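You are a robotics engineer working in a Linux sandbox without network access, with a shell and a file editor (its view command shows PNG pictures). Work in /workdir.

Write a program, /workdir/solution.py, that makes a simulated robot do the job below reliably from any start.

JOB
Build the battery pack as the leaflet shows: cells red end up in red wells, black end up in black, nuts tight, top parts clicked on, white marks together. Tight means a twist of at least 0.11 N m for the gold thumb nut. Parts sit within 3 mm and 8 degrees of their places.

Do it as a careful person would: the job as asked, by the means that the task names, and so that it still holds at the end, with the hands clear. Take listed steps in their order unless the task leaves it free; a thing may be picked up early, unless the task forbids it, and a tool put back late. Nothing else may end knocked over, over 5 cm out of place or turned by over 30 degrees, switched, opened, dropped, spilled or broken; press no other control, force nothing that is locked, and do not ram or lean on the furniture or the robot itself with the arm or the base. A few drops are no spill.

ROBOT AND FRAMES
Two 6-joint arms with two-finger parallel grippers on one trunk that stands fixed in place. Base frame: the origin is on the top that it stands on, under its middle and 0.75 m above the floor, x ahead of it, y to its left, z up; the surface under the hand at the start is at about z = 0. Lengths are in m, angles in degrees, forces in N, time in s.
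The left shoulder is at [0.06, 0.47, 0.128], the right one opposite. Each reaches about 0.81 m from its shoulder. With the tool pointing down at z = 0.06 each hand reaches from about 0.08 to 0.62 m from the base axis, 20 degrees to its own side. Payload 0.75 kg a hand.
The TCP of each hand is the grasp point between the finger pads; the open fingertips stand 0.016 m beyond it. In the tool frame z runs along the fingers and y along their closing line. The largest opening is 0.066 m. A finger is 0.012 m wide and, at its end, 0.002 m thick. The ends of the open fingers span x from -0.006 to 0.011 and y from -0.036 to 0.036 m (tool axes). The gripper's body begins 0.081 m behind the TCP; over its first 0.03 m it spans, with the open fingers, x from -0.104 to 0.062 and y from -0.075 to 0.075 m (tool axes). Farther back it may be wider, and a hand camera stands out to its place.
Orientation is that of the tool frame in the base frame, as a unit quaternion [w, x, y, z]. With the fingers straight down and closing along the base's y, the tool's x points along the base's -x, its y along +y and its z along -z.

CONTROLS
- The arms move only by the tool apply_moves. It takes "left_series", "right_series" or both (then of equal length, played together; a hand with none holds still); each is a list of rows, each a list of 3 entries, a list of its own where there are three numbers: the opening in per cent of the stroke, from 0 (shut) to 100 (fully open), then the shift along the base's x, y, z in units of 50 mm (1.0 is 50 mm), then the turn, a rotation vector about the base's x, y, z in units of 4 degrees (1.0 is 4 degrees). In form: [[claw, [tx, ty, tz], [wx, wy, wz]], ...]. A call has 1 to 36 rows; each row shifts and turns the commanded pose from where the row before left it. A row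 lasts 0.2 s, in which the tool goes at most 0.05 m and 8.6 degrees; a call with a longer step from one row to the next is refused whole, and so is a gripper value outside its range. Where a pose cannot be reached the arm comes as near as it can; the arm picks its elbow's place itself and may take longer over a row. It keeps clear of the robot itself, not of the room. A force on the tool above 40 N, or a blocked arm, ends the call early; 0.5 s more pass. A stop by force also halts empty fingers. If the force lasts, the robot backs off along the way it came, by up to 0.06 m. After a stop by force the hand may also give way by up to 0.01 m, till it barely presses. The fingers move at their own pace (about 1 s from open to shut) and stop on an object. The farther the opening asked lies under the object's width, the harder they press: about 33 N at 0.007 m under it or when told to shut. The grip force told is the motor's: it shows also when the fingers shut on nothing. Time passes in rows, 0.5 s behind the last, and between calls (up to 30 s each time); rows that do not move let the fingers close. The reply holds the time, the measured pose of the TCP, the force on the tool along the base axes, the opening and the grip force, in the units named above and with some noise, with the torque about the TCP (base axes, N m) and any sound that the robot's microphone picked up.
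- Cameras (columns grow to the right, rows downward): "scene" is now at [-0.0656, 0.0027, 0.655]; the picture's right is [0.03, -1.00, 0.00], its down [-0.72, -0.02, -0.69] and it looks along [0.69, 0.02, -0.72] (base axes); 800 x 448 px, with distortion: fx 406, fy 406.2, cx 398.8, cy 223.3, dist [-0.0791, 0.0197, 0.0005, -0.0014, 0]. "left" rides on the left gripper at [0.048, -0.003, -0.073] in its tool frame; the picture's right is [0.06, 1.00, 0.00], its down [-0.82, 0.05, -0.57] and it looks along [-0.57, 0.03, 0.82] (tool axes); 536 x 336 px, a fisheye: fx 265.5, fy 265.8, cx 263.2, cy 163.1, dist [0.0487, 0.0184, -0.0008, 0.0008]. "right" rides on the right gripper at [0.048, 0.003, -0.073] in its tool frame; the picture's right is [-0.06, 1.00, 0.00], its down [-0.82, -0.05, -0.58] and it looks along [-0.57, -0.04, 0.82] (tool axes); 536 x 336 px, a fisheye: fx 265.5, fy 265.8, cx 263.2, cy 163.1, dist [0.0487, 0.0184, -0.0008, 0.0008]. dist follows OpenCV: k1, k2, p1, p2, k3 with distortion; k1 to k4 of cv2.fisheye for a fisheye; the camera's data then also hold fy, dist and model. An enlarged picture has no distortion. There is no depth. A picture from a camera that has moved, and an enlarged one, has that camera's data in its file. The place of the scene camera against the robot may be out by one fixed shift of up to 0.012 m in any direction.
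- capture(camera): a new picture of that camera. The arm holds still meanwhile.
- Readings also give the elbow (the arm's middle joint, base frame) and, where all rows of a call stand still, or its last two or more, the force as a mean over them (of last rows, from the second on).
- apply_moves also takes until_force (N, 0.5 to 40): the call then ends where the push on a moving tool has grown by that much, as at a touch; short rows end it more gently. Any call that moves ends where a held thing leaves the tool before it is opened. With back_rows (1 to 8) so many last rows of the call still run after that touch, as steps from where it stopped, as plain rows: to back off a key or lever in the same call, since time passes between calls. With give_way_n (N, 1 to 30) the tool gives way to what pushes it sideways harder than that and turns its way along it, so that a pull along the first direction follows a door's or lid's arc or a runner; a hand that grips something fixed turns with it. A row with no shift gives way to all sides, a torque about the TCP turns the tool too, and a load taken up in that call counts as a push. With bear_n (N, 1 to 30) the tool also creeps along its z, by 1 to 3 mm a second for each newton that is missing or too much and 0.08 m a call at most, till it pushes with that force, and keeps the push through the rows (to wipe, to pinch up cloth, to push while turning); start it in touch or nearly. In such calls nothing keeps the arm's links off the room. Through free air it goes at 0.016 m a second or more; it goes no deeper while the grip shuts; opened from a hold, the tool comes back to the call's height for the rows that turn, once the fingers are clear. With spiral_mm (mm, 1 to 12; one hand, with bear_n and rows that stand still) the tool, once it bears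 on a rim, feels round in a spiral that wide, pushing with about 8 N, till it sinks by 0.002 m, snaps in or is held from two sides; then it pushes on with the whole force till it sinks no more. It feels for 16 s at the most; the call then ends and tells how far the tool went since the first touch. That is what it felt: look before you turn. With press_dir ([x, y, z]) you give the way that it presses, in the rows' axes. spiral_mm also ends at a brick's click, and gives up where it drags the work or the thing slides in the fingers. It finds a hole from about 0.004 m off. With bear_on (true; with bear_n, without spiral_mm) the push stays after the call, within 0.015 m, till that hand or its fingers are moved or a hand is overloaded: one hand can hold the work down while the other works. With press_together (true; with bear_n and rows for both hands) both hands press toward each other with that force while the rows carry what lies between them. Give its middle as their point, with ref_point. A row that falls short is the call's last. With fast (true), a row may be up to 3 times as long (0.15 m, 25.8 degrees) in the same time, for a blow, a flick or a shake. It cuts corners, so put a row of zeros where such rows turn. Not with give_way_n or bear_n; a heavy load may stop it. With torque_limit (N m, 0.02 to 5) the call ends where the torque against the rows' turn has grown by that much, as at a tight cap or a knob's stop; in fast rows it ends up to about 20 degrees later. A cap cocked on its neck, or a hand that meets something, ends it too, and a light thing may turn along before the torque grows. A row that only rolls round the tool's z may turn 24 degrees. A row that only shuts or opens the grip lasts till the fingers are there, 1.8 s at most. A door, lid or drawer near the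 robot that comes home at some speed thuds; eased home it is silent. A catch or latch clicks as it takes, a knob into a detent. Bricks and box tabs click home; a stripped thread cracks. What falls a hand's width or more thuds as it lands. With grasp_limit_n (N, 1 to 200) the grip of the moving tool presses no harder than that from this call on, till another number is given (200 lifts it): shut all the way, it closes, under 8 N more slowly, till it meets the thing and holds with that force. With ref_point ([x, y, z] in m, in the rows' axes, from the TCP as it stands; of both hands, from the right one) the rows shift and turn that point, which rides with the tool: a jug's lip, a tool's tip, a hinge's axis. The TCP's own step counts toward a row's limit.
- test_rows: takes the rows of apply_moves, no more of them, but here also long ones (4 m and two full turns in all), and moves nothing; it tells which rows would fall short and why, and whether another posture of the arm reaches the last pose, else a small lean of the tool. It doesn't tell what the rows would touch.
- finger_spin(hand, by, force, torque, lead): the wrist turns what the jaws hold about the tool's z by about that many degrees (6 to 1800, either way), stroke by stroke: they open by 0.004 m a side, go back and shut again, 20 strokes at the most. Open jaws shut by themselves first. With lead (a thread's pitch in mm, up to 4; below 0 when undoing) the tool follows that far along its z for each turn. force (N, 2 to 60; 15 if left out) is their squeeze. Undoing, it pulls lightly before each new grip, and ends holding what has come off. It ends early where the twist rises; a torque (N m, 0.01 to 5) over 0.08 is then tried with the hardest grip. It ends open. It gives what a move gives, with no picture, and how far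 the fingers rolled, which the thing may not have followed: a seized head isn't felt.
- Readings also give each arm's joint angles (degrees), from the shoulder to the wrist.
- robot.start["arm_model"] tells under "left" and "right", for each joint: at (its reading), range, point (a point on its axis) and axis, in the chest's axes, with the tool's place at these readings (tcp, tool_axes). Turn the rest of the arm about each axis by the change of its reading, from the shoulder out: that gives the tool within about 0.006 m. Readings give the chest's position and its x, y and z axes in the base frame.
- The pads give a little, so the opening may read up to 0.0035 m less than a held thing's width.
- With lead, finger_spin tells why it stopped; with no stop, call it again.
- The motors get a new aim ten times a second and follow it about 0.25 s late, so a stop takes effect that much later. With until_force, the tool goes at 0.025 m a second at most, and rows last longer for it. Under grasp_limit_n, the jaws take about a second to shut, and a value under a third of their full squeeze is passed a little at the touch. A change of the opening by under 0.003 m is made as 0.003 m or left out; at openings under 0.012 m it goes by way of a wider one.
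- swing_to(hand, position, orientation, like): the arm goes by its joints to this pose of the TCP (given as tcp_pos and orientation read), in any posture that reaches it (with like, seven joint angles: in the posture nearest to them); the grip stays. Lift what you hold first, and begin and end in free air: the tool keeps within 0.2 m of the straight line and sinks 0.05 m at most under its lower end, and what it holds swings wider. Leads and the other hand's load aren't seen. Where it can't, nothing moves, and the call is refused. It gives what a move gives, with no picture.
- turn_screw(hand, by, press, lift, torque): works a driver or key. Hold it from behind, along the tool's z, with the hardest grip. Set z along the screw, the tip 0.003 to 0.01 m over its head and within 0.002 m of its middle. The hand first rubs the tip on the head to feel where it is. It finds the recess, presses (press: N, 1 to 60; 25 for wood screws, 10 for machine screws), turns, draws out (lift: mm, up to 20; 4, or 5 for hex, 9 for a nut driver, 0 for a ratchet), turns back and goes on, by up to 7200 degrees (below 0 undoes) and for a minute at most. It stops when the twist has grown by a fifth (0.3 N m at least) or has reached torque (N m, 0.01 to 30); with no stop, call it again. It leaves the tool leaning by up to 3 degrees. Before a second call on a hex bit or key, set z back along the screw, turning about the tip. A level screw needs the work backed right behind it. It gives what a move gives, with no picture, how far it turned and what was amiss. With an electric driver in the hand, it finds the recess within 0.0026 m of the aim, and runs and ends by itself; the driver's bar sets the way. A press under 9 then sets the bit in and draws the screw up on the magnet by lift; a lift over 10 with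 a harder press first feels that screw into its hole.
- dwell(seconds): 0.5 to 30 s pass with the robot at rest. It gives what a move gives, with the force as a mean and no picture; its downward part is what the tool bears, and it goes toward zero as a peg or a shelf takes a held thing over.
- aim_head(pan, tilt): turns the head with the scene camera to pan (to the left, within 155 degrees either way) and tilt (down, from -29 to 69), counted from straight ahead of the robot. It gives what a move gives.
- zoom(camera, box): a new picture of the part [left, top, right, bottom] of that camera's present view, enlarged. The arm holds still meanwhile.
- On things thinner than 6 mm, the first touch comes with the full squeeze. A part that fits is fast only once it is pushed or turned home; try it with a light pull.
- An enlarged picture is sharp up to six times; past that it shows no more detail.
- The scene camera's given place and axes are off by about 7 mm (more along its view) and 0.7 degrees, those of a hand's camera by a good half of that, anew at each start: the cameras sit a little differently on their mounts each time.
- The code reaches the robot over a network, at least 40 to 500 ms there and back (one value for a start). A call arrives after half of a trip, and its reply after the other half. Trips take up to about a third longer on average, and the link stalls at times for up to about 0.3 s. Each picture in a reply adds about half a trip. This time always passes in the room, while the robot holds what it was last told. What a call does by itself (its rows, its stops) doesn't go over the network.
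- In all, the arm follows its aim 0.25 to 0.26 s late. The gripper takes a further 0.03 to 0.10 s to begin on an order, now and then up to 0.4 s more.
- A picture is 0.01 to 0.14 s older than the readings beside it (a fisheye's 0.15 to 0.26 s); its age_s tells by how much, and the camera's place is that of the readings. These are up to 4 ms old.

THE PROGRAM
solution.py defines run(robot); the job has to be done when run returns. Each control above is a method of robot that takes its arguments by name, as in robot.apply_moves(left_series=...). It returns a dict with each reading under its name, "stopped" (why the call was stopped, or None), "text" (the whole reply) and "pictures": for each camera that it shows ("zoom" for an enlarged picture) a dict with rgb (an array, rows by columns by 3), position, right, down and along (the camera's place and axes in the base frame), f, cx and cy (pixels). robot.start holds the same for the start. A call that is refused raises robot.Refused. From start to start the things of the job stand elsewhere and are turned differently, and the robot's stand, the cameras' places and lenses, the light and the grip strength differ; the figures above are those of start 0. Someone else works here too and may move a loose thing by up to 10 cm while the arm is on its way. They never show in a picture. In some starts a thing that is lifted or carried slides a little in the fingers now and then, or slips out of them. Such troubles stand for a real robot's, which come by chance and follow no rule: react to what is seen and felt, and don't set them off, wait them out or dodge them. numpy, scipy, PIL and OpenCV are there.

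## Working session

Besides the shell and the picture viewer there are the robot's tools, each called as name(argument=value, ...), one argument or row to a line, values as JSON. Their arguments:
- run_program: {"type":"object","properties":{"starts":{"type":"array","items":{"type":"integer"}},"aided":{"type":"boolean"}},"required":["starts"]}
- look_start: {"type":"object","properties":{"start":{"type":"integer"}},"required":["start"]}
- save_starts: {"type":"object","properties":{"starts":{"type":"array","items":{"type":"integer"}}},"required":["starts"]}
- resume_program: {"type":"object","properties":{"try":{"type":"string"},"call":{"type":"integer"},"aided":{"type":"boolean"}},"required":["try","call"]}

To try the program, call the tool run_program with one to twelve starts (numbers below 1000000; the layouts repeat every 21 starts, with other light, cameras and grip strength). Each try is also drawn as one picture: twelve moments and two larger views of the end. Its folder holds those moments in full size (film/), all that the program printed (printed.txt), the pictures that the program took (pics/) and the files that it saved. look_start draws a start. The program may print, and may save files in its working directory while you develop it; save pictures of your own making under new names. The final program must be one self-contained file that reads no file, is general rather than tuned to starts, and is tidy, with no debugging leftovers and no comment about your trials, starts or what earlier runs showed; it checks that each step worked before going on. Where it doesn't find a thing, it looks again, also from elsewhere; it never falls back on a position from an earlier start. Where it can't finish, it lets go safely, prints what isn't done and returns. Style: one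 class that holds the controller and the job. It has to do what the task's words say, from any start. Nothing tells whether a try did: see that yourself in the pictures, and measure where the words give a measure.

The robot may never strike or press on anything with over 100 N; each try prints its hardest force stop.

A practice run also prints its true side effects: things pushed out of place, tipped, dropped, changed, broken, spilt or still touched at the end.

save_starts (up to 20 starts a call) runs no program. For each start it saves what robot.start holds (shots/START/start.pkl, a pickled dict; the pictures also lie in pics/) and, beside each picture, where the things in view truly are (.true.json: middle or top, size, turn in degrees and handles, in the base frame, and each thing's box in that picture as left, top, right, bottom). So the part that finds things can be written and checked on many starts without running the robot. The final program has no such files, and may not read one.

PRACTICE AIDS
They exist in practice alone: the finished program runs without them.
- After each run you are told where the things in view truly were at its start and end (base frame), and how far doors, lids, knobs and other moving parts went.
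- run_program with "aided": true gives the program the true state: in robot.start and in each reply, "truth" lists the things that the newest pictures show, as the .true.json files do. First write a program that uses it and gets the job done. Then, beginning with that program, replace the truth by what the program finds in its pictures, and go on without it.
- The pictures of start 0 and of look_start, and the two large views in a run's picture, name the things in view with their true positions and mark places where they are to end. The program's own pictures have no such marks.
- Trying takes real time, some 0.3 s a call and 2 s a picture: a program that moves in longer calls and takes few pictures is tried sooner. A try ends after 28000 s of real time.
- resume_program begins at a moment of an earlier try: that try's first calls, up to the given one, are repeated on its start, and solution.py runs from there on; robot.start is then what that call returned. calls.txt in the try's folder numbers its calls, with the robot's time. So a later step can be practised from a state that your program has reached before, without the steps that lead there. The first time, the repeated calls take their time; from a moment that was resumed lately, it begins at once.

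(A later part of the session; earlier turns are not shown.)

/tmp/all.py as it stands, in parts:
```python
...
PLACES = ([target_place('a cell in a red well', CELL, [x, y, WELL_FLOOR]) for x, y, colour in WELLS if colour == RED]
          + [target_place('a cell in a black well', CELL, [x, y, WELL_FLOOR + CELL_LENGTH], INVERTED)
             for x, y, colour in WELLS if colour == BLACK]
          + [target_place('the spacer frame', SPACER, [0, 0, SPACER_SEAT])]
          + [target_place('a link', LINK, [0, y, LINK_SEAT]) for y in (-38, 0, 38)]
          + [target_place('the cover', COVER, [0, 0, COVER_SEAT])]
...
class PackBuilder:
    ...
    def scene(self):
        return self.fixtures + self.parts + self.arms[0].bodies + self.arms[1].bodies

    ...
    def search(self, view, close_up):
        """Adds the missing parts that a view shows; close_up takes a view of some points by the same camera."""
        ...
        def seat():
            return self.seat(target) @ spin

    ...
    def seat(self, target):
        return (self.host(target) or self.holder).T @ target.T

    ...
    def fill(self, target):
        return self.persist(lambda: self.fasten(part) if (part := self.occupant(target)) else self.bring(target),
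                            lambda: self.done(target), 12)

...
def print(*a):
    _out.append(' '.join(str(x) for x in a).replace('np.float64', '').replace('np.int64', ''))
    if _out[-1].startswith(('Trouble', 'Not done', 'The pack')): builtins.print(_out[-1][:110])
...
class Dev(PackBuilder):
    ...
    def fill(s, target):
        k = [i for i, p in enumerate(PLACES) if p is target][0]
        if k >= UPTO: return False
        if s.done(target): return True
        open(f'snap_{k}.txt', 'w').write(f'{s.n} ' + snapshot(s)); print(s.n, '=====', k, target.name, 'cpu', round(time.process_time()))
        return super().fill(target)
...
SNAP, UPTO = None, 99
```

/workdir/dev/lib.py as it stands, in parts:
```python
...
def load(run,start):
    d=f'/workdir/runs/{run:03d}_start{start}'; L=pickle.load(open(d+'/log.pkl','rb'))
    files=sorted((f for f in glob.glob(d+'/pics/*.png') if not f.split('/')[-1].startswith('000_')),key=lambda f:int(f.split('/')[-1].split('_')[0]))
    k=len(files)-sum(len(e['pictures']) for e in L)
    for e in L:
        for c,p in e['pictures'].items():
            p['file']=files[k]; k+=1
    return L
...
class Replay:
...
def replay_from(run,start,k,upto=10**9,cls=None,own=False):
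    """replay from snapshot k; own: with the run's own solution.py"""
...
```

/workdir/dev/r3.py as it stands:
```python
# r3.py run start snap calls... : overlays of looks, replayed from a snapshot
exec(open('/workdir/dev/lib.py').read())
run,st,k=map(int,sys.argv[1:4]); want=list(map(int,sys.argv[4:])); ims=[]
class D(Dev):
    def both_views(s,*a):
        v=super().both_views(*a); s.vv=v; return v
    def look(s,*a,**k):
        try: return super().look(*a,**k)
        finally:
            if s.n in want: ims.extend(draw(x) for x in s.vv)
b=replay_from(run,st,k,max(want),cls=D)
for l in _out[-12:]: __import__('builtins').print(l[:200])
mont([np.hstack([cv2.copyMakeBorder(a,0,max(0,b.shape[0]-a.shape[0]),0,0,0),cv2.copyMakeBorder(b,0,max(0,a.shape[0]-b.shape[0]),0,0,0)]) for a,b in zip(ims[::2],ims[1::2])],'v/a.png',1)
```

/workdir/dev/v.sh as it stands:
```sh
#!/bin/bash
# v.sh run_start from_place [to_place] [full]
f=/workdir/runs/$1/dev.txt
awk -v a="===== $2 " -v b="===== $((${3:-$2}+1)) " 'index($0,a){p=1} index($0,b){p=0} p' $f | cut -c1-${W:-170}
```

```bash
cd /workdir && W=150 dev/v.sh 025_start35 6 | sed -n 1,62p
```

```text
362 ===== 6 the spacer frame cpu 88
365  tiles H [  0.81 233.  ] cov:0.82/465 cel*:0.82/9 cel*:0.89/51 cel*:0.57/26 cel*:0.29/12 spa:0.75/766 lin:0.73/132 lin:0.95/116 fus:0.74/93 mod:0.
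365 plan 7.5 [('right', 35, 59, [22, 12, 123, 51, 43, 74]), ('right', 35, 59, [45, 42, 62, 30, 54, 121])]
369   look r [0.02 0.59 0.84 0.11 0.06 0.06] ('spacer frame', (0.72), [-0.34, 0.13, 0.64, 0.12, -0.04, 0.12]) H [0. 0.]
373   look r [0.06 0.07 0.22 0.02 0.01 0.  ] ('spacer frame', (0.68), [-0.02, -0.03, -0.03, -0.04, 0.08, 0.01]) H [0. 0.]
384   look r [ 0.2  -0.25  0.57  0.03 -0.05 -0.12] ('spacer frame', (0.66), [-1.41, -0.08, 0.01, 0.7, 0.15, 0.13]) H [  0.72 608.  ]
384     looked [ 0.64  1.62 70.82] [ 0.55 -0.21 -0.08] F [-13.6, -12.9, -5.2] open 57.6
388   look r [0.01 0.03 0.11 0.06 0.01 0.  ] ('spacer frame', (0.66), [-0.01, -0.0, 0.05, 0.03, -0.0, 0.01]) H [  0.74 623.  ]
388     looked [ 1.36  1.03 43.25] [0.15 0.05 0.1 ] F [-4.0, -2.8, 2.0] open 57.6
392     feel [ 0.89  0.92 37.38] [0.46 0.03 0.11] F [1.8, 2.1, 3.7] open 57.6
393     feel [ 0.25  0.66 36.19] [0.6  0.19 0.16] F [-7.4, -6.9, 1.7] open 57.6
394     feel [ 0.25  0.66 36.09] [0.6  0.19 0.16] F [5.0, 3.4, 8.1] open 57.6
395     feel [ 0.14  0.57 36.  ] [0.68 0.32 0.03] F [6.0, 4.7, 6.2] open 57.6
396     feel [-0.07  0.46 35.79] [ 0.63  0.42 -0.02] F [1.8, 1.2, 4.6] open 57.6
397     feel [-0.2   0.38 35.7 ] [0.7  0.5  0.01] F [6.0, 4.7, 8.0] open 57.6
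398     feel [-0.36  0.34 35.27] [0.53 0.32 0.03] F [0.4, -1.4, 6.4] open 57.6
399     feel [-0.24  0.42 35.25] [0.45 0.24 0.01] F [6.5, 4.8, 9.8] open 57.6
400     feel [-0.24  0.42 35.25] [0.45 0.24 0.01] F [-0.5, -2.4, 7.2] open 57.6
402   look r [ 0.05  0.28  0.   -0.01 -0.   -0.01] ('spacer frame', (0.64), [-0.05, -0.02, -0.06, 0.07, -0.45, 0.02]) H [  0.71 621.  ]
402     looked [ 0.85  1.16 36.08] [ 0.08  0.13 -0.05] F [-0.5, -2.4, 7.2] open 57.6
408   look r [-0.2  -0.07  0.2  -0.02  0.    0.  ] ('spacer frame', (0.66), [-0.01, 0.02, -0.0, -0.08, 0.02, -0.04]) H [  0.74 629.  ]
408     looked [ 1.99  0.72 46.99] [-0.19 -0.39 -0.26] F [10.8, 9.2, -3.8] open 57.6
412     feel [ 1.03  0.24 36.73] [ 0.48 -1.03 -0.27] F [14.8, 13.9, 0.3] open 57.6
413     feel [ 0.73  0.33 36.62] [ 0.43 -1.18 -0.06] F [14.1, 12.7, -0.2] open 57.6
414     feel [-0.78  0.02 35.1 ] [ 0.4  -1.26  0.16] F [9.7, 9.8, -0.8] open 57.6
415     feel [-0.68 -0.18 35.2 ] [ 0.4  -1.26  0.16] F [10.4, 11.5, -2.1] open 57.6
416     feel [-0.87 -0.53 34.96] [ 0.18 -1.7   0.19] F [11.6, 11.2, -0.5] open 57.6
418   look r [ 0.19 -0.2   0.13  0.08  0.05  0.01] ('spacer frame', (0.65), [-0.03, -0.01, 0.02, 0.03, -0.39, 0.02]) H [  0.69 623.  ]
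418     looked [ 0.76  0.54 35.82] [-0.13 -1.73  0.05] F [11.6, 11.2, -0.5] open 57.6
424   look r [-0.08  0.14 -0.04 -0.03  0.   -0.03] ('spacer frame', (0.65), [0.01, 0.02, -0.01, -0.05, 0.07, -0.03]) H [  0.74 622.  ]
424     looked [ 1.68  1.21 43.26] [-0.47 -0.08 -0.13] F [-6.0, -6.7, 0.1] open 57.6
428     feel [ 0.92  1.21 37.69] [-0.75  0.   -0.  ] F [-7.7, -7.4, 0.3] open 57.6
429     feel [ 0.13  0.87 37.35] [-0.91  0.31  0.1 ] F [-2.5, -2.3, 2.4] open 57.6
430     feel [-0.7  -0.07 36.03] [-1.51  0.68  0.22] F [-13.5, -13.8, -0.2] open 57.6
431     feel [ 0.07  0.34 35.44] [-1.45  0.43  0.22] F [-6.4, -5.8, 1.4] open 57.6
432     feel [ 0.09  0.32 35.53] [-1.52  0.35  0.2 ] F [-12.2, -14.1, -0.5] open 57.6
433     feel [-0.32  0.39 35.2 ] [-1.68  0.65 -0.21] F [-11.2, -10.3, 0.6] open 57.6
434     feel [-0.44  0.31 35.2 ] [-1.62  0.75 -0.27] F [7.6, 7.0, 6.2] open 57.6
435     feel [-0.42  0.29 34.99] [-1.68  0.65 -0.21] F [6.7, 4.5, 6.9] open 57.6
437   look r [ 0.04  0.09  0.15  0.01 -0.02 -0.01] ('spacer frame', (0.67), [0.14, -0.01, 0.05, 0.12, 1.68, -0.04]) H [  0.73 613.  ]
437     looked [ 0.77  1.18 36.1 ] [ 0.04  0.57 -0.14] F [6.7, 4.5, 6.9] open 57.6
443   look r [-0.27 -0.28 -0.06 -0.01  0.01 -0.01] ('spacer frame', (0.68), [0.0, 0.01, 0.03, -0.06, 0.2, -0.05]) H [  0.76 613.  ]
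443     looked [ 0.92  1.22 46.95] [ 0.17 -0.35 -0.18] F [9.2, 10.3, -2.1] open 57.6
447     feel [-0.32 -0.55 35.32] [ 0.46 -0.61 -0.23] F [14.8, 14.3, 1.2] open 57.6
448     feel [-0.7  -0.43 34.32] [ 0.53 -0.74 -0.1 ] F [11.9, 12.2, 2.2] open 57.6
450   look r [ 0.32  0.24  0.15  0.05  0.02 -0.01] ('spacer frame', (0.65), [-0.01, -0.01, 0.03, 0.06, -0.06, 0.02]) H [  0.7 621. ]
450     looked [ 0.73  0.5  35.29] [ 0.53 -0.76 -0.23] F [11.9, 12.2, 2.2] open 57.6
456   look r [ 0.01 -0.11  0.5   0.05 -0.03  0.04] ('spacer frame', (0.66), [0.27, 0.0, 0.02, -0.01, 4.42, -0.05]) H [  0.74 612.  ]
456     looked [ 0.77  0.47 29.52] [ 4.8   0.42 -0.49] F [-12.6, -12.0, 2.9] open 57.6
460     feel [ 0.61  0.14 23.56] [-0.11  0.35  0.02] F [-17.0, -19.3, 4.9] open 57.6
461     feel [ 0.61  0.15 23.46] [-0.1   0.33  0.1 ] F [-11.1, -12.3, 7.4] open 57.6
462     feel [ 0.71  0.25 23.46] [-0.1   0.33  0.1 ] F [-8.7, -11.5, 8.5] open 57.6
463     feel [ 0.91  0.55 23.36] [-0.08  0.66  0.11] F [-15.4, -17.7, 5.9] open 57.6
464     feel [ 1.16  1.19 23.38] [0.08 0.51 0.07] F [4.4, 1.1, 13.1] open 57.6
465     feel [ 1.07  1.26 23.36] [-0.02  0.41  0.13] F [2.0, -0.6, 9.0] open 57.6
466     feel [ 1.03  1.27 23.29] [-0.43  0.14  0.14] F [-12.2, -13.2, 2.7] open 57.6
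467     feel [ 1.08  1.27 23.29] [-0.42 -0.01  0.1 ] F [-12.0, -12.2, 2.6] open 57.6
468     feel [ 1.03  1.27 23.29] [-0.43  0.14  0.14] F [5.1, 2.7, 10.3] open 57.6
Trouble: the holder has moved.
474  tiles H [  0.22 300.  ] cov:0.84/465 cel*:0.06/49 cel*:0.08/51 cel*:0.26/37 cel*:0.22/7 spa:0.14/279 lin:0.83/132 lin:0.93/116 fus:0.75/93 mod:0.
475 STOPPED stopped in row 4 (right hand): the force on the tool passed its limit at 40 N (the readings are from after the stop); the commanded pose i
Trouble: the right arm was stopped (stopped in row 4 (right hand): the force on the tool passed its limit at 40 N (the readings are from after the sto
```

```bash
cd /workdir && for s in 23 24 25 26 27 29 31 32 33 34; do echo == $s; W=150 dev/v.sh 025_start$s 6 | grep -E 'looked|feel|down|pushed' | sed -E 's/ F .*//; s/^[0-9]+ +//; s/ +/ /g' | awk 'NR>1{printf "%s | ", $0} END{print ""}' | sed 's/looked/L/g; s/feel/f/g' | cut -c1-900; done
```

```text
== 23
L [ 1.06 0.76 43.26] [-0.33 0.29 -0.06] | f [ 0.17 0.81 34.85] [-1.24 0.82 0.67] | L [ 0.74 0.49 34.82] [-1.2 0.64 0.71] | L [ 0.28 -0.16 28.28] [-3.17 -0.38 -0.09] | f [-0.25 -0.35 20.37] [ 0.36 -0.56 -0.1 ] | f [-0.52 -0.12 19.61] [ 0.54 -0.54 -0.19] | f [-0.06 0.09 18.63] [ 0.68 -1.01 0.16] | L [ 0.51 -0.41 18.95] [ 0.54 -1.09 0.03] | down [-0.43 0.19 0.41] [ 0.32 -0.06 -0.06] | pushed [-0.04 0.32 -0.26] [ 0.51 -0.17 -0.28] | 
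== 24
L [-1.63 1.16 43.01] [-0.45 0.46 0.25] | f [ 0.66 -0.71 34.48] [-1.02 0.72 0.01] | L [-0.11 0.56 34.54] [-0.47 0.83 0.11] | L [-0.54 0.43 28.41] [ 0.41 -0.25 0.07] | f [ 0.91 -1.04 18.12] [ 1.21 -0.97 -0.23] | L [-0.1 0.25 17.98] [ 1.23 -0.93 -0.18] | down [ 0.61 -0.79 2.1 ] [ 0.16 -0.15 -0.3 ] | pushed [ 1.02 -0.23 0.16] [ 0.05 0.11 -0.31] | 
== 25
L [ 0.06 0.94 45.86] [-0.57 0.03 -0.01] | f [ 0.29 0.56 38.58] [-0.94 0.37 0.07] | f [ 0.4 0.44 38.06] [-1.04 0.27 0.12] | f [-0.5 -0.21 35.99] [-1.27 0.71 0.1 ] | f [-0.5 -0.21 35.89] [-1.27 0.71 0.1 ] | f [-0.5 -0.21 35.89] [-1.27 0.71 0.1 ] | f [-0.42 -0.22 35.87] [-1.34 0.78 0.12] | f [-0.6 -0.24 35.46] [-1.45 0.73 0.02] | f [-0.2 -0.38 34.93] [-1.6 0.74 0.03] | L [ 0.01 0.91 35.52] [-0.03 0.73 0. ] | L [ 0.41 1.8 47.13] [ 0.43 -0.05 0.1 ] | f [ 0.79 0.78 36.79] [ 0.66 -0.6 -0.08] | f [-0.2 -0.58 35.22] [ 0.4 -0.7 -0.02] | f [-0.07 -0.67 34.94] [ 0.5 -0.76 -0.12] | L [-0.16 0.52 35.56] [ 0.29 -0.67 -0.19] | L [ 0.41 0.95 44.26] [-0.2 0.43 0. ] | f [ 0.94 0.13 37.9 ] [-0.43 0.77 0.03] | f [-0.57 -0.86 33.87] [-0.86 1.48 0.25] | L [-0.52 0.18 34.41] [-0.71 1.61 0.21] | L [ 0.13 0.6 29.08] [-0.08 -0.01 0.05] | f [-0. -0.07 16.79] [ 0.86 -1.02 -0.18] | L [ 0.26 0.49 17.21] [ 0.89 -1.04 -
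== 26
L [-0.92 1.94 43.34] [-0.18 0.31 0.1 ] | f [ 0.39 0.32 36.71] [-1.02 0.92 -0.33] | f [ 0.74 -0.12 36.15] [-1.25 0.75 -0.04] | f [ 0.8 -0.23 35.73] [-1.26 0.6 -0.1 ] | f [ 0.7 -0.23 35.22] [-1.28 0.57 -0.03] | f [ 0.22 -1.04 34.79] [-1.43 0.73 0.03] | L [-0.59 0.16 34.8 ] [-0.2 1.07 0.05] | L [ 0.02 0.65 27.41] [-0.02 0.06 0.07] | f [ 0.22 -0.65 20.03] [ 0.66 -0.34 -0.07] | f [ 0.82 -0.64 19.25] [ 0.8 -0.5 -0.14] | f [ 0.94 -0.57 18.82] [ 0.72 -0.57 -0.16] | L [ 0.04 0.65 19.08] [ 0.65 -0.31 0.04] | down [0.71 0.12 0.83] [ 0.49 -0.42 -0.08] | pushed [ 0.87 0.25 -0.12] [ 0.55 -0.17 -0.09] | 
== 27
L [ 0.61 1.87 42.06] [-0.16 0.27 -0.13] | f [ 0.16 0.88 35.86] [-0.23 -0.09 0.16] | f [-0.14 0.31 35.42] [-0.46 -0.01 0.18] | f [-0.14 0.41 35.12] [-0.49 0.01 0.1 ] | f [-0.14 0.41 35.12] [-0.49 0.01 0.1 ] | f [-0.14 0.41 35.02] [-0.49 0.01 0.11] | f [-1.14 -0.96 33.24] [-1.05 0.38 -0.2 ] | L [-0.19 -0.43 33.88] [-0.34 0.47 -0.29] | L [ 0.3 0.44 30.19] [0.16 0.13 0.1 ] | f [ 0.61 1.23 19.63] [-0.17 0.42 -0.18] | f [ 0.78 0.62 17.77] [-0.53 0.57 -0.13] | L [ 0.44 0.23 18.03] [-0.46 0.59 0.05] | down [-0.18 -0.33 -0.72] [-0.04 0.03 0.23] | pushed [-0.2 -0.28 -0.79] [0.14 0.06 0.16] | 
== 29
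L [-0.27 1.35 46.86] [ 0.1 -0.15 0.24] | f [ 1.34 0.01 38.6 ] [0.11 0.78 0.03] | f [-0.03 0.01 37.04] [0.09 1.39 0.26] | f [-0.09 0.12 36.96] [0.16 1.37 0.08] | f [-0.09 0.12 36.76] [0.16 1.37 0.08] | f [ 0.54 -1.08 35.12] [ 0.17 1.97 -0.13] | f [ 0.54 -1.08 35.01] [ 0.17 1.97 -0.13] | f [ 0.44 -1.19 34.91] [ 0.17 1.97 -0.13] | L [-0.64 0.15 34.86] [ 0.04 2.21 -0.03] | L [-0.41 0.52 27.82] [ 0.27 -0.17 -0.01] | f [ 0.58 -1.09 19.94] [ 0.44 -1.11 -0.29] | f [ 0.69 -0.88 20.26] [ 0.49 -1.22 -0.24] | f [ 0.99 -0. 19.53] [ 0.92 -1.28 -0.27] | f [ 1. 0.01 19.65] [ 1.02 -1.38 -0.22] | f [ 1. 0.01 19.65] [ 1.02 -1.38 -0.22] | f [ 0.76 0.01 19.64] [ 1.02 -1.23 -0.17] | f [ 0.89 -0.09 19.75] [ 1.02 -1.44 -0.07] | f [ 0.82 0. 19.16] [ 1.03 -1.59 -0.12] | f [ 0.61 0.03 18.87] [ 1.2 -1.35 -0.3 ] | L [-0.1 0.59 18.95] [ 0.76 -1.19 0.04] | down [1.72 1.07 3.04] [ 0.29 -0.66 0.26] | pushed [1.44 1.13 0
== 31
L [ 0.45 0.57 42.9 ] [0.17 0.3 0.35] | f [-0.18 -0.49 33.82] [-0.53 1.51 0.06] | L [ 0.08 -0.08 33.64] [-0.64 1.54 0.03] | L [-0.81 0.02 26.78] [-0.11 0.16 0.11] | f [-0.16 -0.43 18.17] [ 0.3 -0.93 -0.02] | L [ 0.02 -0.24 18.11] [ 0.21 -0.92 -0.12] | down [0.15 0. 6.21] [ 0.25 -0.71 -0.25] | pushed [-0.43 -0.95 0.44] [-0.16 0.04 -0.17] | 
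== 32
L [-0.76 0.8 44.6 ] [-0.14 -0.08 0.12] | f [ 0.02 0.47 35.37] [-0.54 0.62 0.28] | f [ 0.05 -0.28 33.64] [-0.83 1.13 0.16] | L [-0.29 0.43 34.48] [-0.67 1.02 0.04] | L [-0.31 0.08 29.07] [-0.94 -0.41 -0.23] | f [ 0.23 -0.07 22.02] [ 0.06 -0.69 -0.29] | f [ 0.45 0.17 22.7 ] [ 0.27 -1.19 -0. ] | f [-0.08 -0.12 19.7 ] [ 0.41 -1.19 -0.02] | f [-0.08 -0.12 19.9 ] [ 0.41 -1.19 -0.02] | f [ 0.11 -0.02 20.1 ] [ 0.41 -1.34 -0.09] | f [ 0.13 -0.13 18.8 ] [ 0.41 -1.34 -0.1 ] | L [-0. 0.58 19.64] [ 0.45 -1.4 -0.18] | L [-0.16 0.59 28.7 ] [ 0.42 0.1 -0.16] | f [-0.17 -0.32 20.37] [-0.17 0.76 0.12] | f [ 0.88 0.08 18.45] [-0.21 0.79 0.05] | L [ 0.2 0.57 19.16] [-0.1 0.69 0. ] | down [0.49 0.14 1.4 ] [ 0.27 -0.07 0.01] | pushed [ 0.52 0.58 -0.66] [0.41 0.29 0.01] | 
== 33
L [-1.02 1.05 40.96] [-0.48 0.13 -0. ] | f [-0.19 -1.11 34.02] [ 0.11 -0.88 -0.14] | L [-0.7 0.13 34.49] [-0.5 -0.84 -0.08] | L [ 0.49 0.55 27.82] [ 0.13 0.5 -0.01] | f [ 1.37 -0.49 21.53] [0.5 1.2 0.4] | f [ 1.2 -0.43 19.58] [0.38 1.45 0.4 ] | f [ 1.16 -0.03 19.37] [0.75 1.92 0.16] | f [ 1.12 -0.01 19.16] [0.82 2. 0.19] | f [ 0.82 0.18 17.13] [ 0.81 2.47 -0.14] | L [-0.25 0.49 17.45] [ 0.71 2.56 -0.16] | down [ 0.21 -0.26 -0.55] [ 0.16 0.58 -0.2 ] | pushed [ 0.11 -0.15 -0.25] [ 0.12 0.25 -0.47] | 
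== 34
L [ 0.17 1.71 42.63] [-0.48 -0.09 -0.1 ] | f [ 0.38 0.72 37.61] [-0.22 -0.07 -0.09] | f [ 1.05 -0.29 36.58] [-0.59 -0.26 0.01] | f [ 0.96 -0.18 36.28] [-0.59 -0.26 0.01] | f [ 0.98 -0.39 34.98] [-0.4 -0.03 -0.18] | L [ 0.12 0.5 35.02] [ 0.14 -0.13 -0.15] | L [ 0.34 0.39 27.85] [-0.38 -0.16 0.1 ] | f [ 1.19 0.51 21.96] [-0. 0.06 0.18] | f [ 0.37 0.03 18.77] [-0.32 1.15 0.1 ] | L [-0.74 0.01 18.78] [-0.36 1.18 0.05] | down [ 0.48 -0.62 -0.23] [-0.11 0.14 0.11] | pushed [ 0.46 -0.61 -0.26] [ 0.16 0.09 -0.02] | 
```

```bash
cd /workdir && cat > dev/f1.py <<'P'
import sys,re,glob,numpy as np
np.set_printoptions(precision=2,suppress=True,linewidth=190)
from collections import defaultdict
G={0:[14],1:[14],2:[14],3:[14],4:[14],5:[14],6:[37,21],7:[7],8:[7],9:[7],10:[14],11:[8.5],12:[8.5],13:[5.5],14:[8],15:[9.5]}
N={0:'cell',1:'cell',2:'cell',3:'cellB',4:'cellB',5:'cellB',6:'spacer',7:'link',8:'link',9:'link',10:'cover',11:'nut',12:'nut',13:'module',14:'fuse',15:'cap'}
S=defaultdict(list)
for run in sys.argv[1:]:
  for d in sorted(glob.glob(f'/workdir/runs/{int(run):03d}_start*/dev.txt')):
    k=-1; cur=None
    for l in open(d):
        m=re.search(r'===== (\d+)',l)
        if m: k=int(m.group(1))
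        m=re.search(r'(feel|looked) \[(.*?)\] \[(.*?)\]',l)
        if m:
            v=np.array(m.group(2).split()+m.group(3).split(),float)
            if m.group(1)=='feel':
                if cur is None: cur=[]
                cur.append(v)
            elif cur is not None:
                S[N[k]].append((cur,v)); cur=None
for n,L in S.items():
    f0=np.array([np.hypot(*c[0][:2]) for c,v in L]); cnt=np.array([len(c) for c,v in L]); dr=np.array([np.hypot(*(v-c[-1])[:2]) for c,v in L])
    print(n,len(L),'first lateral median/90%',np.percentile(f0,[50,90]),'steps',np.bincount(cnt,minlength=10)[1:],'look-vs-last',np.percentile(dr,[50,90]),'end z',np.percentile([v[2] for c,v in L],[10,50,90]))
P
python3 dev/f1.py 25; W=150 dev/v.sh 025_start25 14 | grep -E 'plan|looked|feel|down|pushed|Trouble|SOUND' | sed -E 's/ F .*//; s/^[0-9]+ +//; s/ +/ /g' | awk '{printf "%s | ", $0} END{print ""}' | sed 's/looked/\nL/g; s/feel/f/g; s/\] \[[^]]*\]/]/g' | cut -c1-400
```

```text
cell 36 first lateral median/90% [0.9 1.7] steps [14  9  4  4  0  2  0  1  2] look-vs-last [0.65 1.27] end z [ 9.36 11.48 12.11]
cellB 33 first lateral median/90% [0.63 1.34] steps [13 11  6  3  0  0  0  0  0] look-vs-last [0.6  0.93] end z [ 9.66 10.86 11.5 ]
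spacer 27 first lateral median/90% [0.89 1.38] steps [7 6 3 1 3 2 1 2 2] look-vs-last [1.11 1.67] end z [18.01 34.41 35.66]
link 32 first lateral median/90% [0.83 1.37] steps [13 11  5  0  0  0  1  0  2] look-vs-last [0.37 0.93] end z [1.53 3.96 4.73]
cover 10 first lateral median/90% [0.53 1.39] steps [5 4 1 0 0 0 0 0 0] look-vs-last [0.6  0.85] end z [ 9.92 10.85 11.92]
nut 20 first lateral median/90% [0.65 1.46] steps [9 3 4 2 1 1 0 0 0] look-vs-last [0.5  1.03] end z [4.7  5.42 6.55]
module 13 first lateral median/90% [0.68 1.47] steps [1 2 0 1 0 0 0 0 9] look-vs-last [0.64 0.91] end z [2.08 4.26 5.12]
fuse 11 first lateral median/90% [0.89 1.29] steps [ 0  0  0  0  0  0  0  1 10] look-vs-last [1.02 1.51] end z [6.23 7.37 9.82]
cap 4 first lateral median/90% [0.69 1.2 ] steps [0 0 1 0 2 0 0 0 1] look-vs-last [0.39 0.54] end z [3.87 7.03 9.17]
plan 10.2 [('left', 23, 28, [-26, -2, 139, 35, 39, -93]), ('left', 65, 28, [-65, 26, 96, 84, 49, 68])] | 
L [ 0.4 0.67 36.86] | 
L [-1.46 -0.92 15.23] | f [-0.24 0.43 8.4 ] | f [-0.34 0.39 8.3 ] | f [-0.12 0.2 8.43] | f [-0.09 0.22 8.46] | f [-0.09 0.22 8.46] | f [-0.16 0.17 8.5 ] | f [ 0.59 -0.54 9.26] | f [ 0.71 -0.72 9.28] | f [ 0.61 -0.72 9.18] | 
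L [-0.65 -1.55 9.14] | 
L [ 0.08 -0.73 15.39] | f [ 1.26 -1.21 10.14] | f [ 1.06 -0.9 10.26] | f [ 0.07 -0.38 9.47] | f [-0.23 -0.09 9.07] | f [-0.23 -0.21 9.28] | f [0.23 0.13 9.63] | f [0.37 0.15 9.77] | f [0.27 0.23 9.77] | f [0.27 0.23 9.77] | 
L [-0.59 -0.39 9.82] | 
L [-0.93 -1.68 14.9 ] | f [ 0.61 -0.65 10.33] | f [ 0.49 -0.64 10.23] | f [ 0.55 -0.67 10.29] | f [ 0.42 -0.69 10.27] | f [ 0.41 -0.62 10.26] | f [ 0.31 -0.52 10.27] | f [ 0.27 -0.55 10.23] | f [ 0.36 -0.3 10.42] | f [ 0.86 -0.97 10.35] | 
L [ 0.44 -1.75 10.39] | 
L [-0.37 -0.38 13.71] | f [-0.81 -0.38 9.34] | f [-1.31 -0.09 8.76] | f [-1.22 -0.02 8.75] | f [-1.31 -0.07 8.7 ] | f [-0.76 -0.19 8.85] | f [-0.16 -0.6 9.37] | f [ 0.8 -0.77 9.47] | f [-1.11 -0.55 8.68] | f [-1.31 -0.55 8.58] | 
L [-1.82 -1.2 8.59] | 
L [-0.26 -0.92 15.55] | f [ 1.16 -0.35 10.21] | f [ 1.2 -0.42 10.14] | f [ 1.2 -0.47 10.14] | f [ 1.17 -1.25 10.21] | f [ 1.17 -1.15 10.21] | f [ 1.07 -1.15 10.11] | f [-1.25 1.28 8.38] | f [-1.16 1.24 8.48] | f [-1.15 1.18 8.48] | 
L [-0.54 0.29 8.51] | 
L [-0.61 -0.54 15.55] | f [ 0.36 -1.24 8.86] | f [ 0.12 -1. 8.45] | f [0.28 1.17 7.7 ] | f [0.18 1.21 7.6 ] | f [0.16 1.19 7.57] | f [0.48 1.1 7.69] | f [1.73 0.8 8.44] | f [3.46 0.72 9.06] | f [3.43 0.55 8.97] | 
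L [-0.03 0.26 7.37] | Trouble: the fuse does not go into its place. | plan 8.1 [('left', 17, 28, [-30, 21, 103, 8, 40, -21]), ('left', 69, 28, [-66, 27, 97, 89, 51, 63])] | 
L [ 0.91 -1.22 41.76] | 
L [-0.28 -0.72 15.2 ] | f [-0.2 -1.03 7.39] | f [-0.48 -0.15 6.52] | f [-0.39 -0.2 6.42] | f [-0.29 -0.1 6.32] | f [-0.16 0.04 6.26] | f [-0.16 0.04 6.26] | f [ 1.43 -0.1 6.09] | f [1.43 0.01 5.98] | 
L [ 1.27 -1.28 6.38] | down [1.7 0.76 5.29] | SOUND ['heard: snap'] | pushed [2. 0.91 0.45] | 
```

```bash
cd /workdir && export OMP_NUM_THREADS=1 OPENBLAS_NUM_THREADS=1; W=150 dev/v.sh 025_start25 14 | grep -E 'look r|look l' | cut -c1-140 | head -24; cat dev/pic.py
```

```text
1019   look l [-0.02 -0.95  0.84  0.02 -0.1  -0.12] ('fuse', (0.89), [-0.53, -0.49, 1.43, -0.09, 0.26, 0.5]) H [0. 0.]
1022   look l [-0.21  0.19  0.07 -0.04  0.01 -0.03] ('fuse', (0.94), [0.05, 0.0, -0.15, -0.38, 0.12, 0.02]) H [0. 0.]
1032   look l [ 0.43 -0.51  0.2   0.19 -0.17  0.1 ] ('fuse', (0.62), [-0.62, -0.71, 0.63, -0.43, -0.38, 1.41]) ('cover', (0.56), [-0.14, -0.
1036   look l [-0.16  0.13  0.24 -0.1   0.04 -0.11] ('fuse', (0.47), [-0.33, -0.09, -1.02, 0.17, -1.54, -0.02]) ('cover', (0.63), [0.03, 0.0
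1050   look l [-0.01 -0.21  0.01 -0.01 -0.03 -0.06] ('fuse', (0.53), [-0.29, 0.05, -0.75, 0.06, -1.35, -0.14]) ('cover', (0.67), [0.02, -0.1
1055   look l [ 0.09 -0.08 -0.04 -0.06  0.04 -0.01] ('fuse', (0.55), [0.12, -0.03, 0.07, -0.01, 0.36, 0.07]) ('cover', (0.6), [0.11, -0.06, 
1069   look l [ 0.    0.2   0.03 -0.04 -0.02 -0.03] ('fuse', (0.5), [-0.1, 0.09, -0.41, 0.02, -0.6, -0.26]) ('cover', (0.64), [-0.06, -0.0, 
1073   look l [-0.06 -0.2   0.14 -0.06  0.05 -0.05] ('fuse', (0.53), [-0.04, 0.04, -0.3, 0.04, -0.42, -0.08]) ('cover', (0.62), [0.08, -0.02
1085   look l [ 0.02  0.09  0.28 -0.01  0.01 -0.05] ('fuse', (0.48), [-0.03, -0.11, -0.21, 0.51, -0.37, 0.02]) ('cover', (0.65), [-0.0, -0.0
1090   look l [ 0.    0.01 -0.19 -0.03 -0.01 -0.01] ('fuse', (0.49), [-0.02, 0.15, -0.07, -0.32, -0.09, -0.19]) ('cover', (0.62), [-0.02, -0
1104   look l [-0.01 -0.14  0.26 -0.03  0.01 -0.12] ('fuse', (0.49), [-0.04, 0.04, -0.13, -0.01, -0.3, -0.11]) ('cover', (0.65), [0.12, -0.2
1109   look l [ 0.25  0.13 -0.14  0.02 -0.    0.01] ('fuse', (0.53), [0.06, -0.02, 0.12, -0.12, 0.34, 0.12]) ('cover', (0.62), [0.08, -0.11,
1123   look l [ 0.05 -0.22 -0.01 -0.01  0.01 -0.08] ('fuse', (0.51), [0.43, 0.02, 0.88, -0.09, 2.74, 0.03]) ('cover', (0.66), [-0.04, -0.14,
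1127   look l [-0.01  0.03 -0.07  0.01  0.02  0.  ] ('fuse', (0.71), [-0.15, -0.03, -0.36, 0.08, -0.61, -0.01]) ('cover', (0.62), [0.08, -0.
1141   look l [ 0.56  0.09 -0.27  0.02 -0.02  0.02] ('fuse', (0.44), [-0.19, -0.17, 0.02, -0.03, -0.76, 0.43]) ('cover', (0.63), [3.25, -0.1
1149   look l [-0.2  -0.93 -0.46 -0.01 -0.11  0.  ] ('fuse', (0.79), [-0.58, 0.08, -0.44, -0.2, -2.04, -0.16]) H [ 0.81 41.  ]
1155   look l [-0.55  0.53  0.14  0.06  0.08 -0.03] ('fuse', (0.8), [3.11, 0.07, 1.34, 0.6, -1.37, 0.25]) H [ 0.81 41.  ]
1162   look l [-0.67  0.1   0.22  0.01 -0.07  0.02] ('fuse', (0.77), [0.08, 0.21, -0.26, 0.52, 0.13, 0.19]) H [ 0.82 42.  ]
1165   look l [-0.24 -0.25 -0.25  0.02 -0.05  0.04] ('fuse', (0.73), [-0.11, -0.1, 0.05, -0.85, 0.23, -0.73]) H [ 0.81 45.  ]
1174   look l [ 0.42 -0.24  0.37  0.06  0.06 -0.01] ('fuse', (0.79), [0.82, -0.05, -0.9, 1.13, 0.97, -0.29]) ('cover', (0.42), [-0.49, -0.04
1178   look l [ 0.66  0.15 -0.41  0.05  0.   -0.1 ] ('fuse', (0.73), [0.39, -0.06, -0.47, -0.73, 0.47, 0.03]) ('cover', (0.57), [0.15, 0.0, 
1191   look l [-0.25 -0.23  0.22  0.03 -0.06 -0.17] ('fuse', (0.55), [0.19, 0.05, 0.32, -0.19, 0.73, -0.03]) ('cover', (0.57), [0.2, -0.05, 
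1198   look l [ 0.    0.11  0.06 -0.03  0.11  0.11] ('fuse', (0.46), [2.01, -0.98, 1.04, -0.01, -5.54, 0.07]) H [  0.52 219.  ]
# pic.py run start call... : raw pictures of those calls
import sys,glob,pickle,cv2,numpy as np
sys.path.append('/workdir'); from mont import mont
run,st=map(int,sys.argv[1:3]); d=f'/workdir/runs/{run:03d}_start{st}'; L=pickle.load(open(d+'/log.pkl','rb'))
files=sorted((f for f in glob.glob(d+'/pics/*.png') if not f.split('/')[-1].startswith('000_')),key=lambda f:int(f.split('/')[-1].split('_')[0]))
k=len(files)-sum(len(e['pictures']) for e in L); F={}
for n,e in enumerate(L,1):
    for c in e['pictures']: F[n]=files[k]; k+=1
ims=[cv2.imread(F[int(n)]) for n in sys.argv[3:]]
ims=[cv2.copyMakeBorder(i,0,max(0,450-i.shape[0]),0,max(0,640-i.shape[1]),0)[:450,:640] if i.shape[1]<=640 else cv2.copyMakeBorder(j:=cv2.resize(i,None,fx=640/i.shape[1],fy=640/i.shape[1],interpolation=cv2.INTER_AREA),0,max(0,450-j.shape[0]),0,0,0)[:450] for i in ims]
mont(ims,'/workdir/v/a.png',2)
```

```bash
cd /workdir && export OMP_NUM_THREADS=1 OPENBLAS_NUM_THREADS=1; timeout 550 python3 dev/r3.py 25 25 14 1055 1069 | tail -1
```

```text
(1072, 1336, 3)
```

View /workdir/v/a.png

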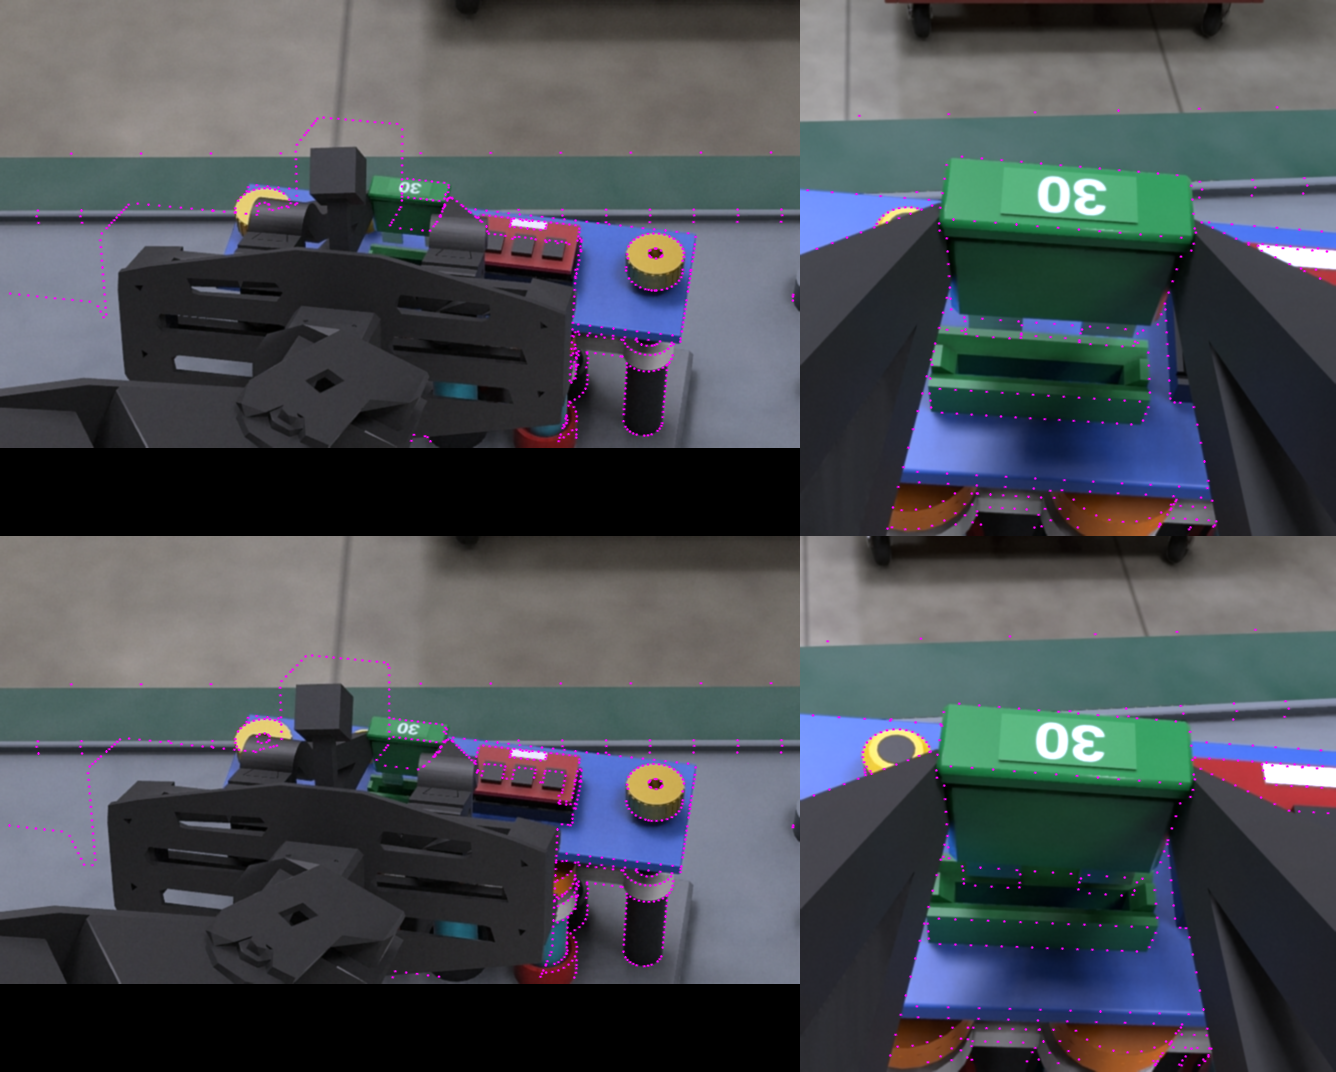

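```bash
cd /workdir && export OMP_NUM_THREADS=1 OPENBLAS_NUM_THREADS=1; python3 - <<'P'
import json,glob
for f in sorted(glob.glob('/workdir/shots/*/pics/*scene.true.json'))[:3]:
    d=json.load(open(f)); 
    for t in (d if isinstance(d,list) else d.get('things',d)):
        if 'fuse' in str(t).lower() or 'module' in str(t).lower(): print(str(t)[:260])
P
timeout 550 python3 dev/r3.py 25 25 14 1022 1032 | tail -1
```

```text
{'name': 'balance module', 'centre': [0.363, 0.063, 0.011], 'size': [0.04, 0.025, 0.012], 'yaw': 92.0, 'tilt': 0, 'foot_top_z': [0.005, 0.017], 'box': [358, 293, 380, 307]}
{'name': 'green plug-in fuse', 'centre': [0.522, 0.32, 0.01], 'size': [0.03, 0.01, 0.031], 'yaw': 157.0, 'tilt': 88, 'foot_top_z': [0.004, 0.016], 'box': [245, 227, 265, 242]}
{'name': 'balance module', 'centre': [0.457, -0.029, 0.011], 'size': [0.04, 0.025, 0.012], 'yaw': 80.0, 'tilt': 0, 'foot_top_z': [0.005, 0.017], 'box': [479, 311, 501, 329]}
{'name': 'green plug-in fuse', 'centre': [0.54, 0.28, 0.021], 'size': [0.03, 0.01, 0.031], 'yaw': 90.0, 'tilt': 0, 'foot_top_z': [0.005, 0.036], 'box': [355, 257, 369, 268]}
{'name': 'balance module', 'centre': [0.349, 0.138, 0.011], 'size': [0.04, 0.025, 0.012], 'yaw': 92.0, 'tilt': 0, 'foot_top_z': [0.005, 0.017], 'box': [315, 301, 337, 314]}
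{'name': 'green plug-in fuse', 'centre': [0.402, 0.294, 0.01], 'size': [0.03, 0.01, 0.031], 'yaw': 41.0, 'tilt': 88, 'foot_top_z': [0.004, 0.016], 'box': [246, 277, 266, 294]}
(1072, 1336, 3)
```

View /workdir/v/a.png

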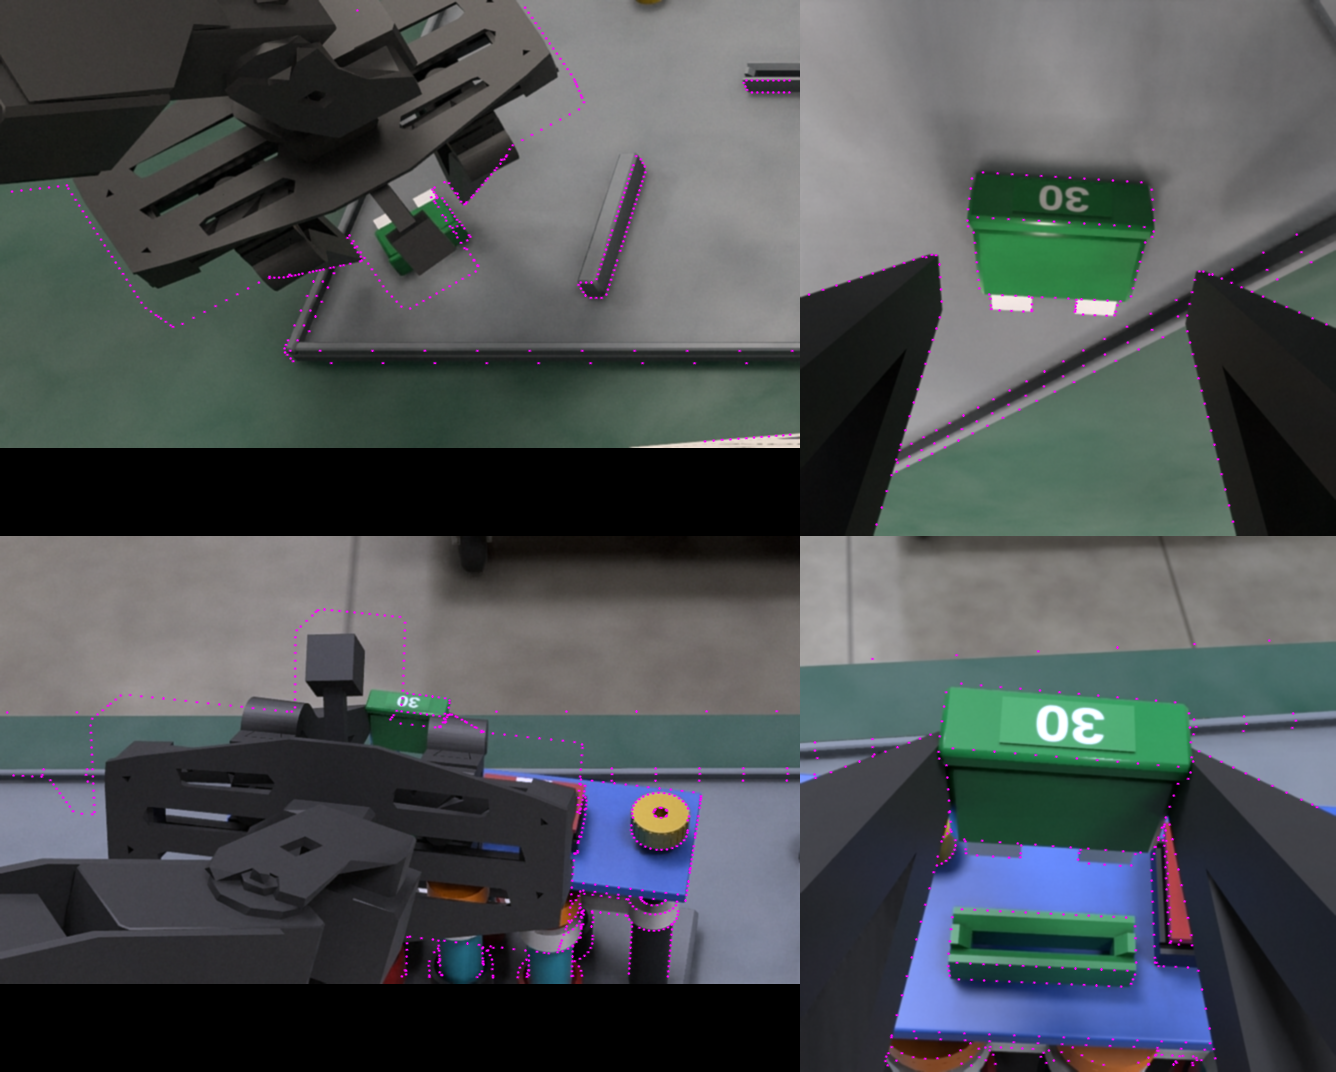

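```bash
cd /workdir && export OMP_NUM_THREADS=1 OPENBLAS_NUM_THREADS=1; cat > dev/col.py <<'P'
# col.py run place starts... : collects the looks of a place -> /tmp/looks_<place>_<start>.pkl
exec(open('/workdir/dev/lib.py').read())
import copy
run,k=map(int,sys.argv[1:3])
for st in map(int,sys.argv[3:]):
    got=[]
    class D(Dev):
        def look(s,arm,points,subjects,*a,**kw):
            part=subjects[0][0]; T0=part.T.copy()
            v=super().look(arm,points,subjects,*a,**kw)
            def freeze(view):
                sc=[(b.shape,b.T.copy()) for b in view.scene if b is not part]
                return dict(T=view.T.copy(),f=view.f,centre=view.centre,size=view.size,rgb=view.rgb.astype(np.float16),scene=sc)
            got.append(dict(n=s.n,held=arm.held is part,placed=part.place is not None,T=part.T.copy(),T0=T0,hand=arm.T.copy(),seat=s.seat(PLACES[k]).copy(),views=[freeze(x) for x in v],who=traceback.extract_stack()[-2].name))
            return v
    try: replay_from(run,st,k,cls=D) if False else None
    except Exception: pass
    n,t=open(f'/workdir/runs/{run:03d}_start{st}/snap_{k}.txt').read().split()
    R=Replay(run,st); R.k=int(n); R.start={**R.start,'t':100}
    globals().update(SNAP=t,UPTO=99); b=D(R); b.n=int(n); globals()['print']=_logprint
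    import os; os.chdir('/tmp')
    try: b.fill(PLACES[k])
    except End: pass
    del globals()['print']
    pickle.dump(got,open(f'/tmp/looks_{k}_{st}.pkl','wb')); print(st,[(g['n'],g['who'][:5]) for g in got])
P
(python3 dev/col.py 25 14 23 25 27 > /tmp/c1.txt 2>&1 &  python3 dev/col.py 25 14 31 34 > /tmp/c2.txt 2>&1; wait); cat /tmp/c1.txt /tmp/c2.txt | cut -c1-600
```

```text
23 [(1033, 'pick'), (1038, 'pick'), (1047, 'look_'), (1051, 'look_'), (1065, 'look_'), (1072, 'confi'), (1075, 'press'), (1080, 'press'), (1093, 'confi')]
Trouble: the fuse does not go into its place.
25 [(1019, 'pick'), (1022, 'pick'), (1032, 'look_'), (1036, 'look_'), (1050, 'look_'), (1055, 'look_'), (1069, 'look_'), (1073, 'look_'), (1085, 'look_'), (1090, 'look_'), (1104, 'look_'), (1109, 'look_'), (1123, 'look_'), (1127, 'look_'), (1141, 'look_'), (1149, 'lay_d'), (1155, 'lay_d'), (1162, 'pick'), (1165, 'pick'), (1174, 'look_'), (1178, 'look_'), (1191, 'look_'), (1198, 'confi')]
Trouble: no hand can get there.
Trouble: no hand can get there.
Trouble: no hand can get there.
Trouble: no hand can get there.
Trouble: no hand can get there.
Trouble: no hand can get there.
Trouble: no hand can get there.
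Trouble: no hand can get there.
Trouble: no hand can get there.
Trouble: no hand can get there.
27 [(1059, 'pick'), (1062, 'pick'), (1072, 'look_'), (1076, 'look_'), (1088, 'look_'), (1095, 'confi'), (1098, 'press'), (1103, 'press'), (1116, 'confi')]
31 [(1018, 'pick'), (1021, 'pick'), (1028, 'look_'), (1034, 'look_'), (1048, 'look_'), (1054, 'look_'), (1068, 'look_'), (1077, 'confi')]
Trouble: the fuse has slipped.
Trouble: the left hand cannot set the fuse down as it holds it.
Trouble: the left hand cannot set the fuse down as it holds it.
Trouble: the left hand cannot set the fuse down as it holds it.
34 [(1297, 'pick'), (1302, 'pick'), (1314, 'look_'), (1320, 'look_'), (1334, 'look_')]
```

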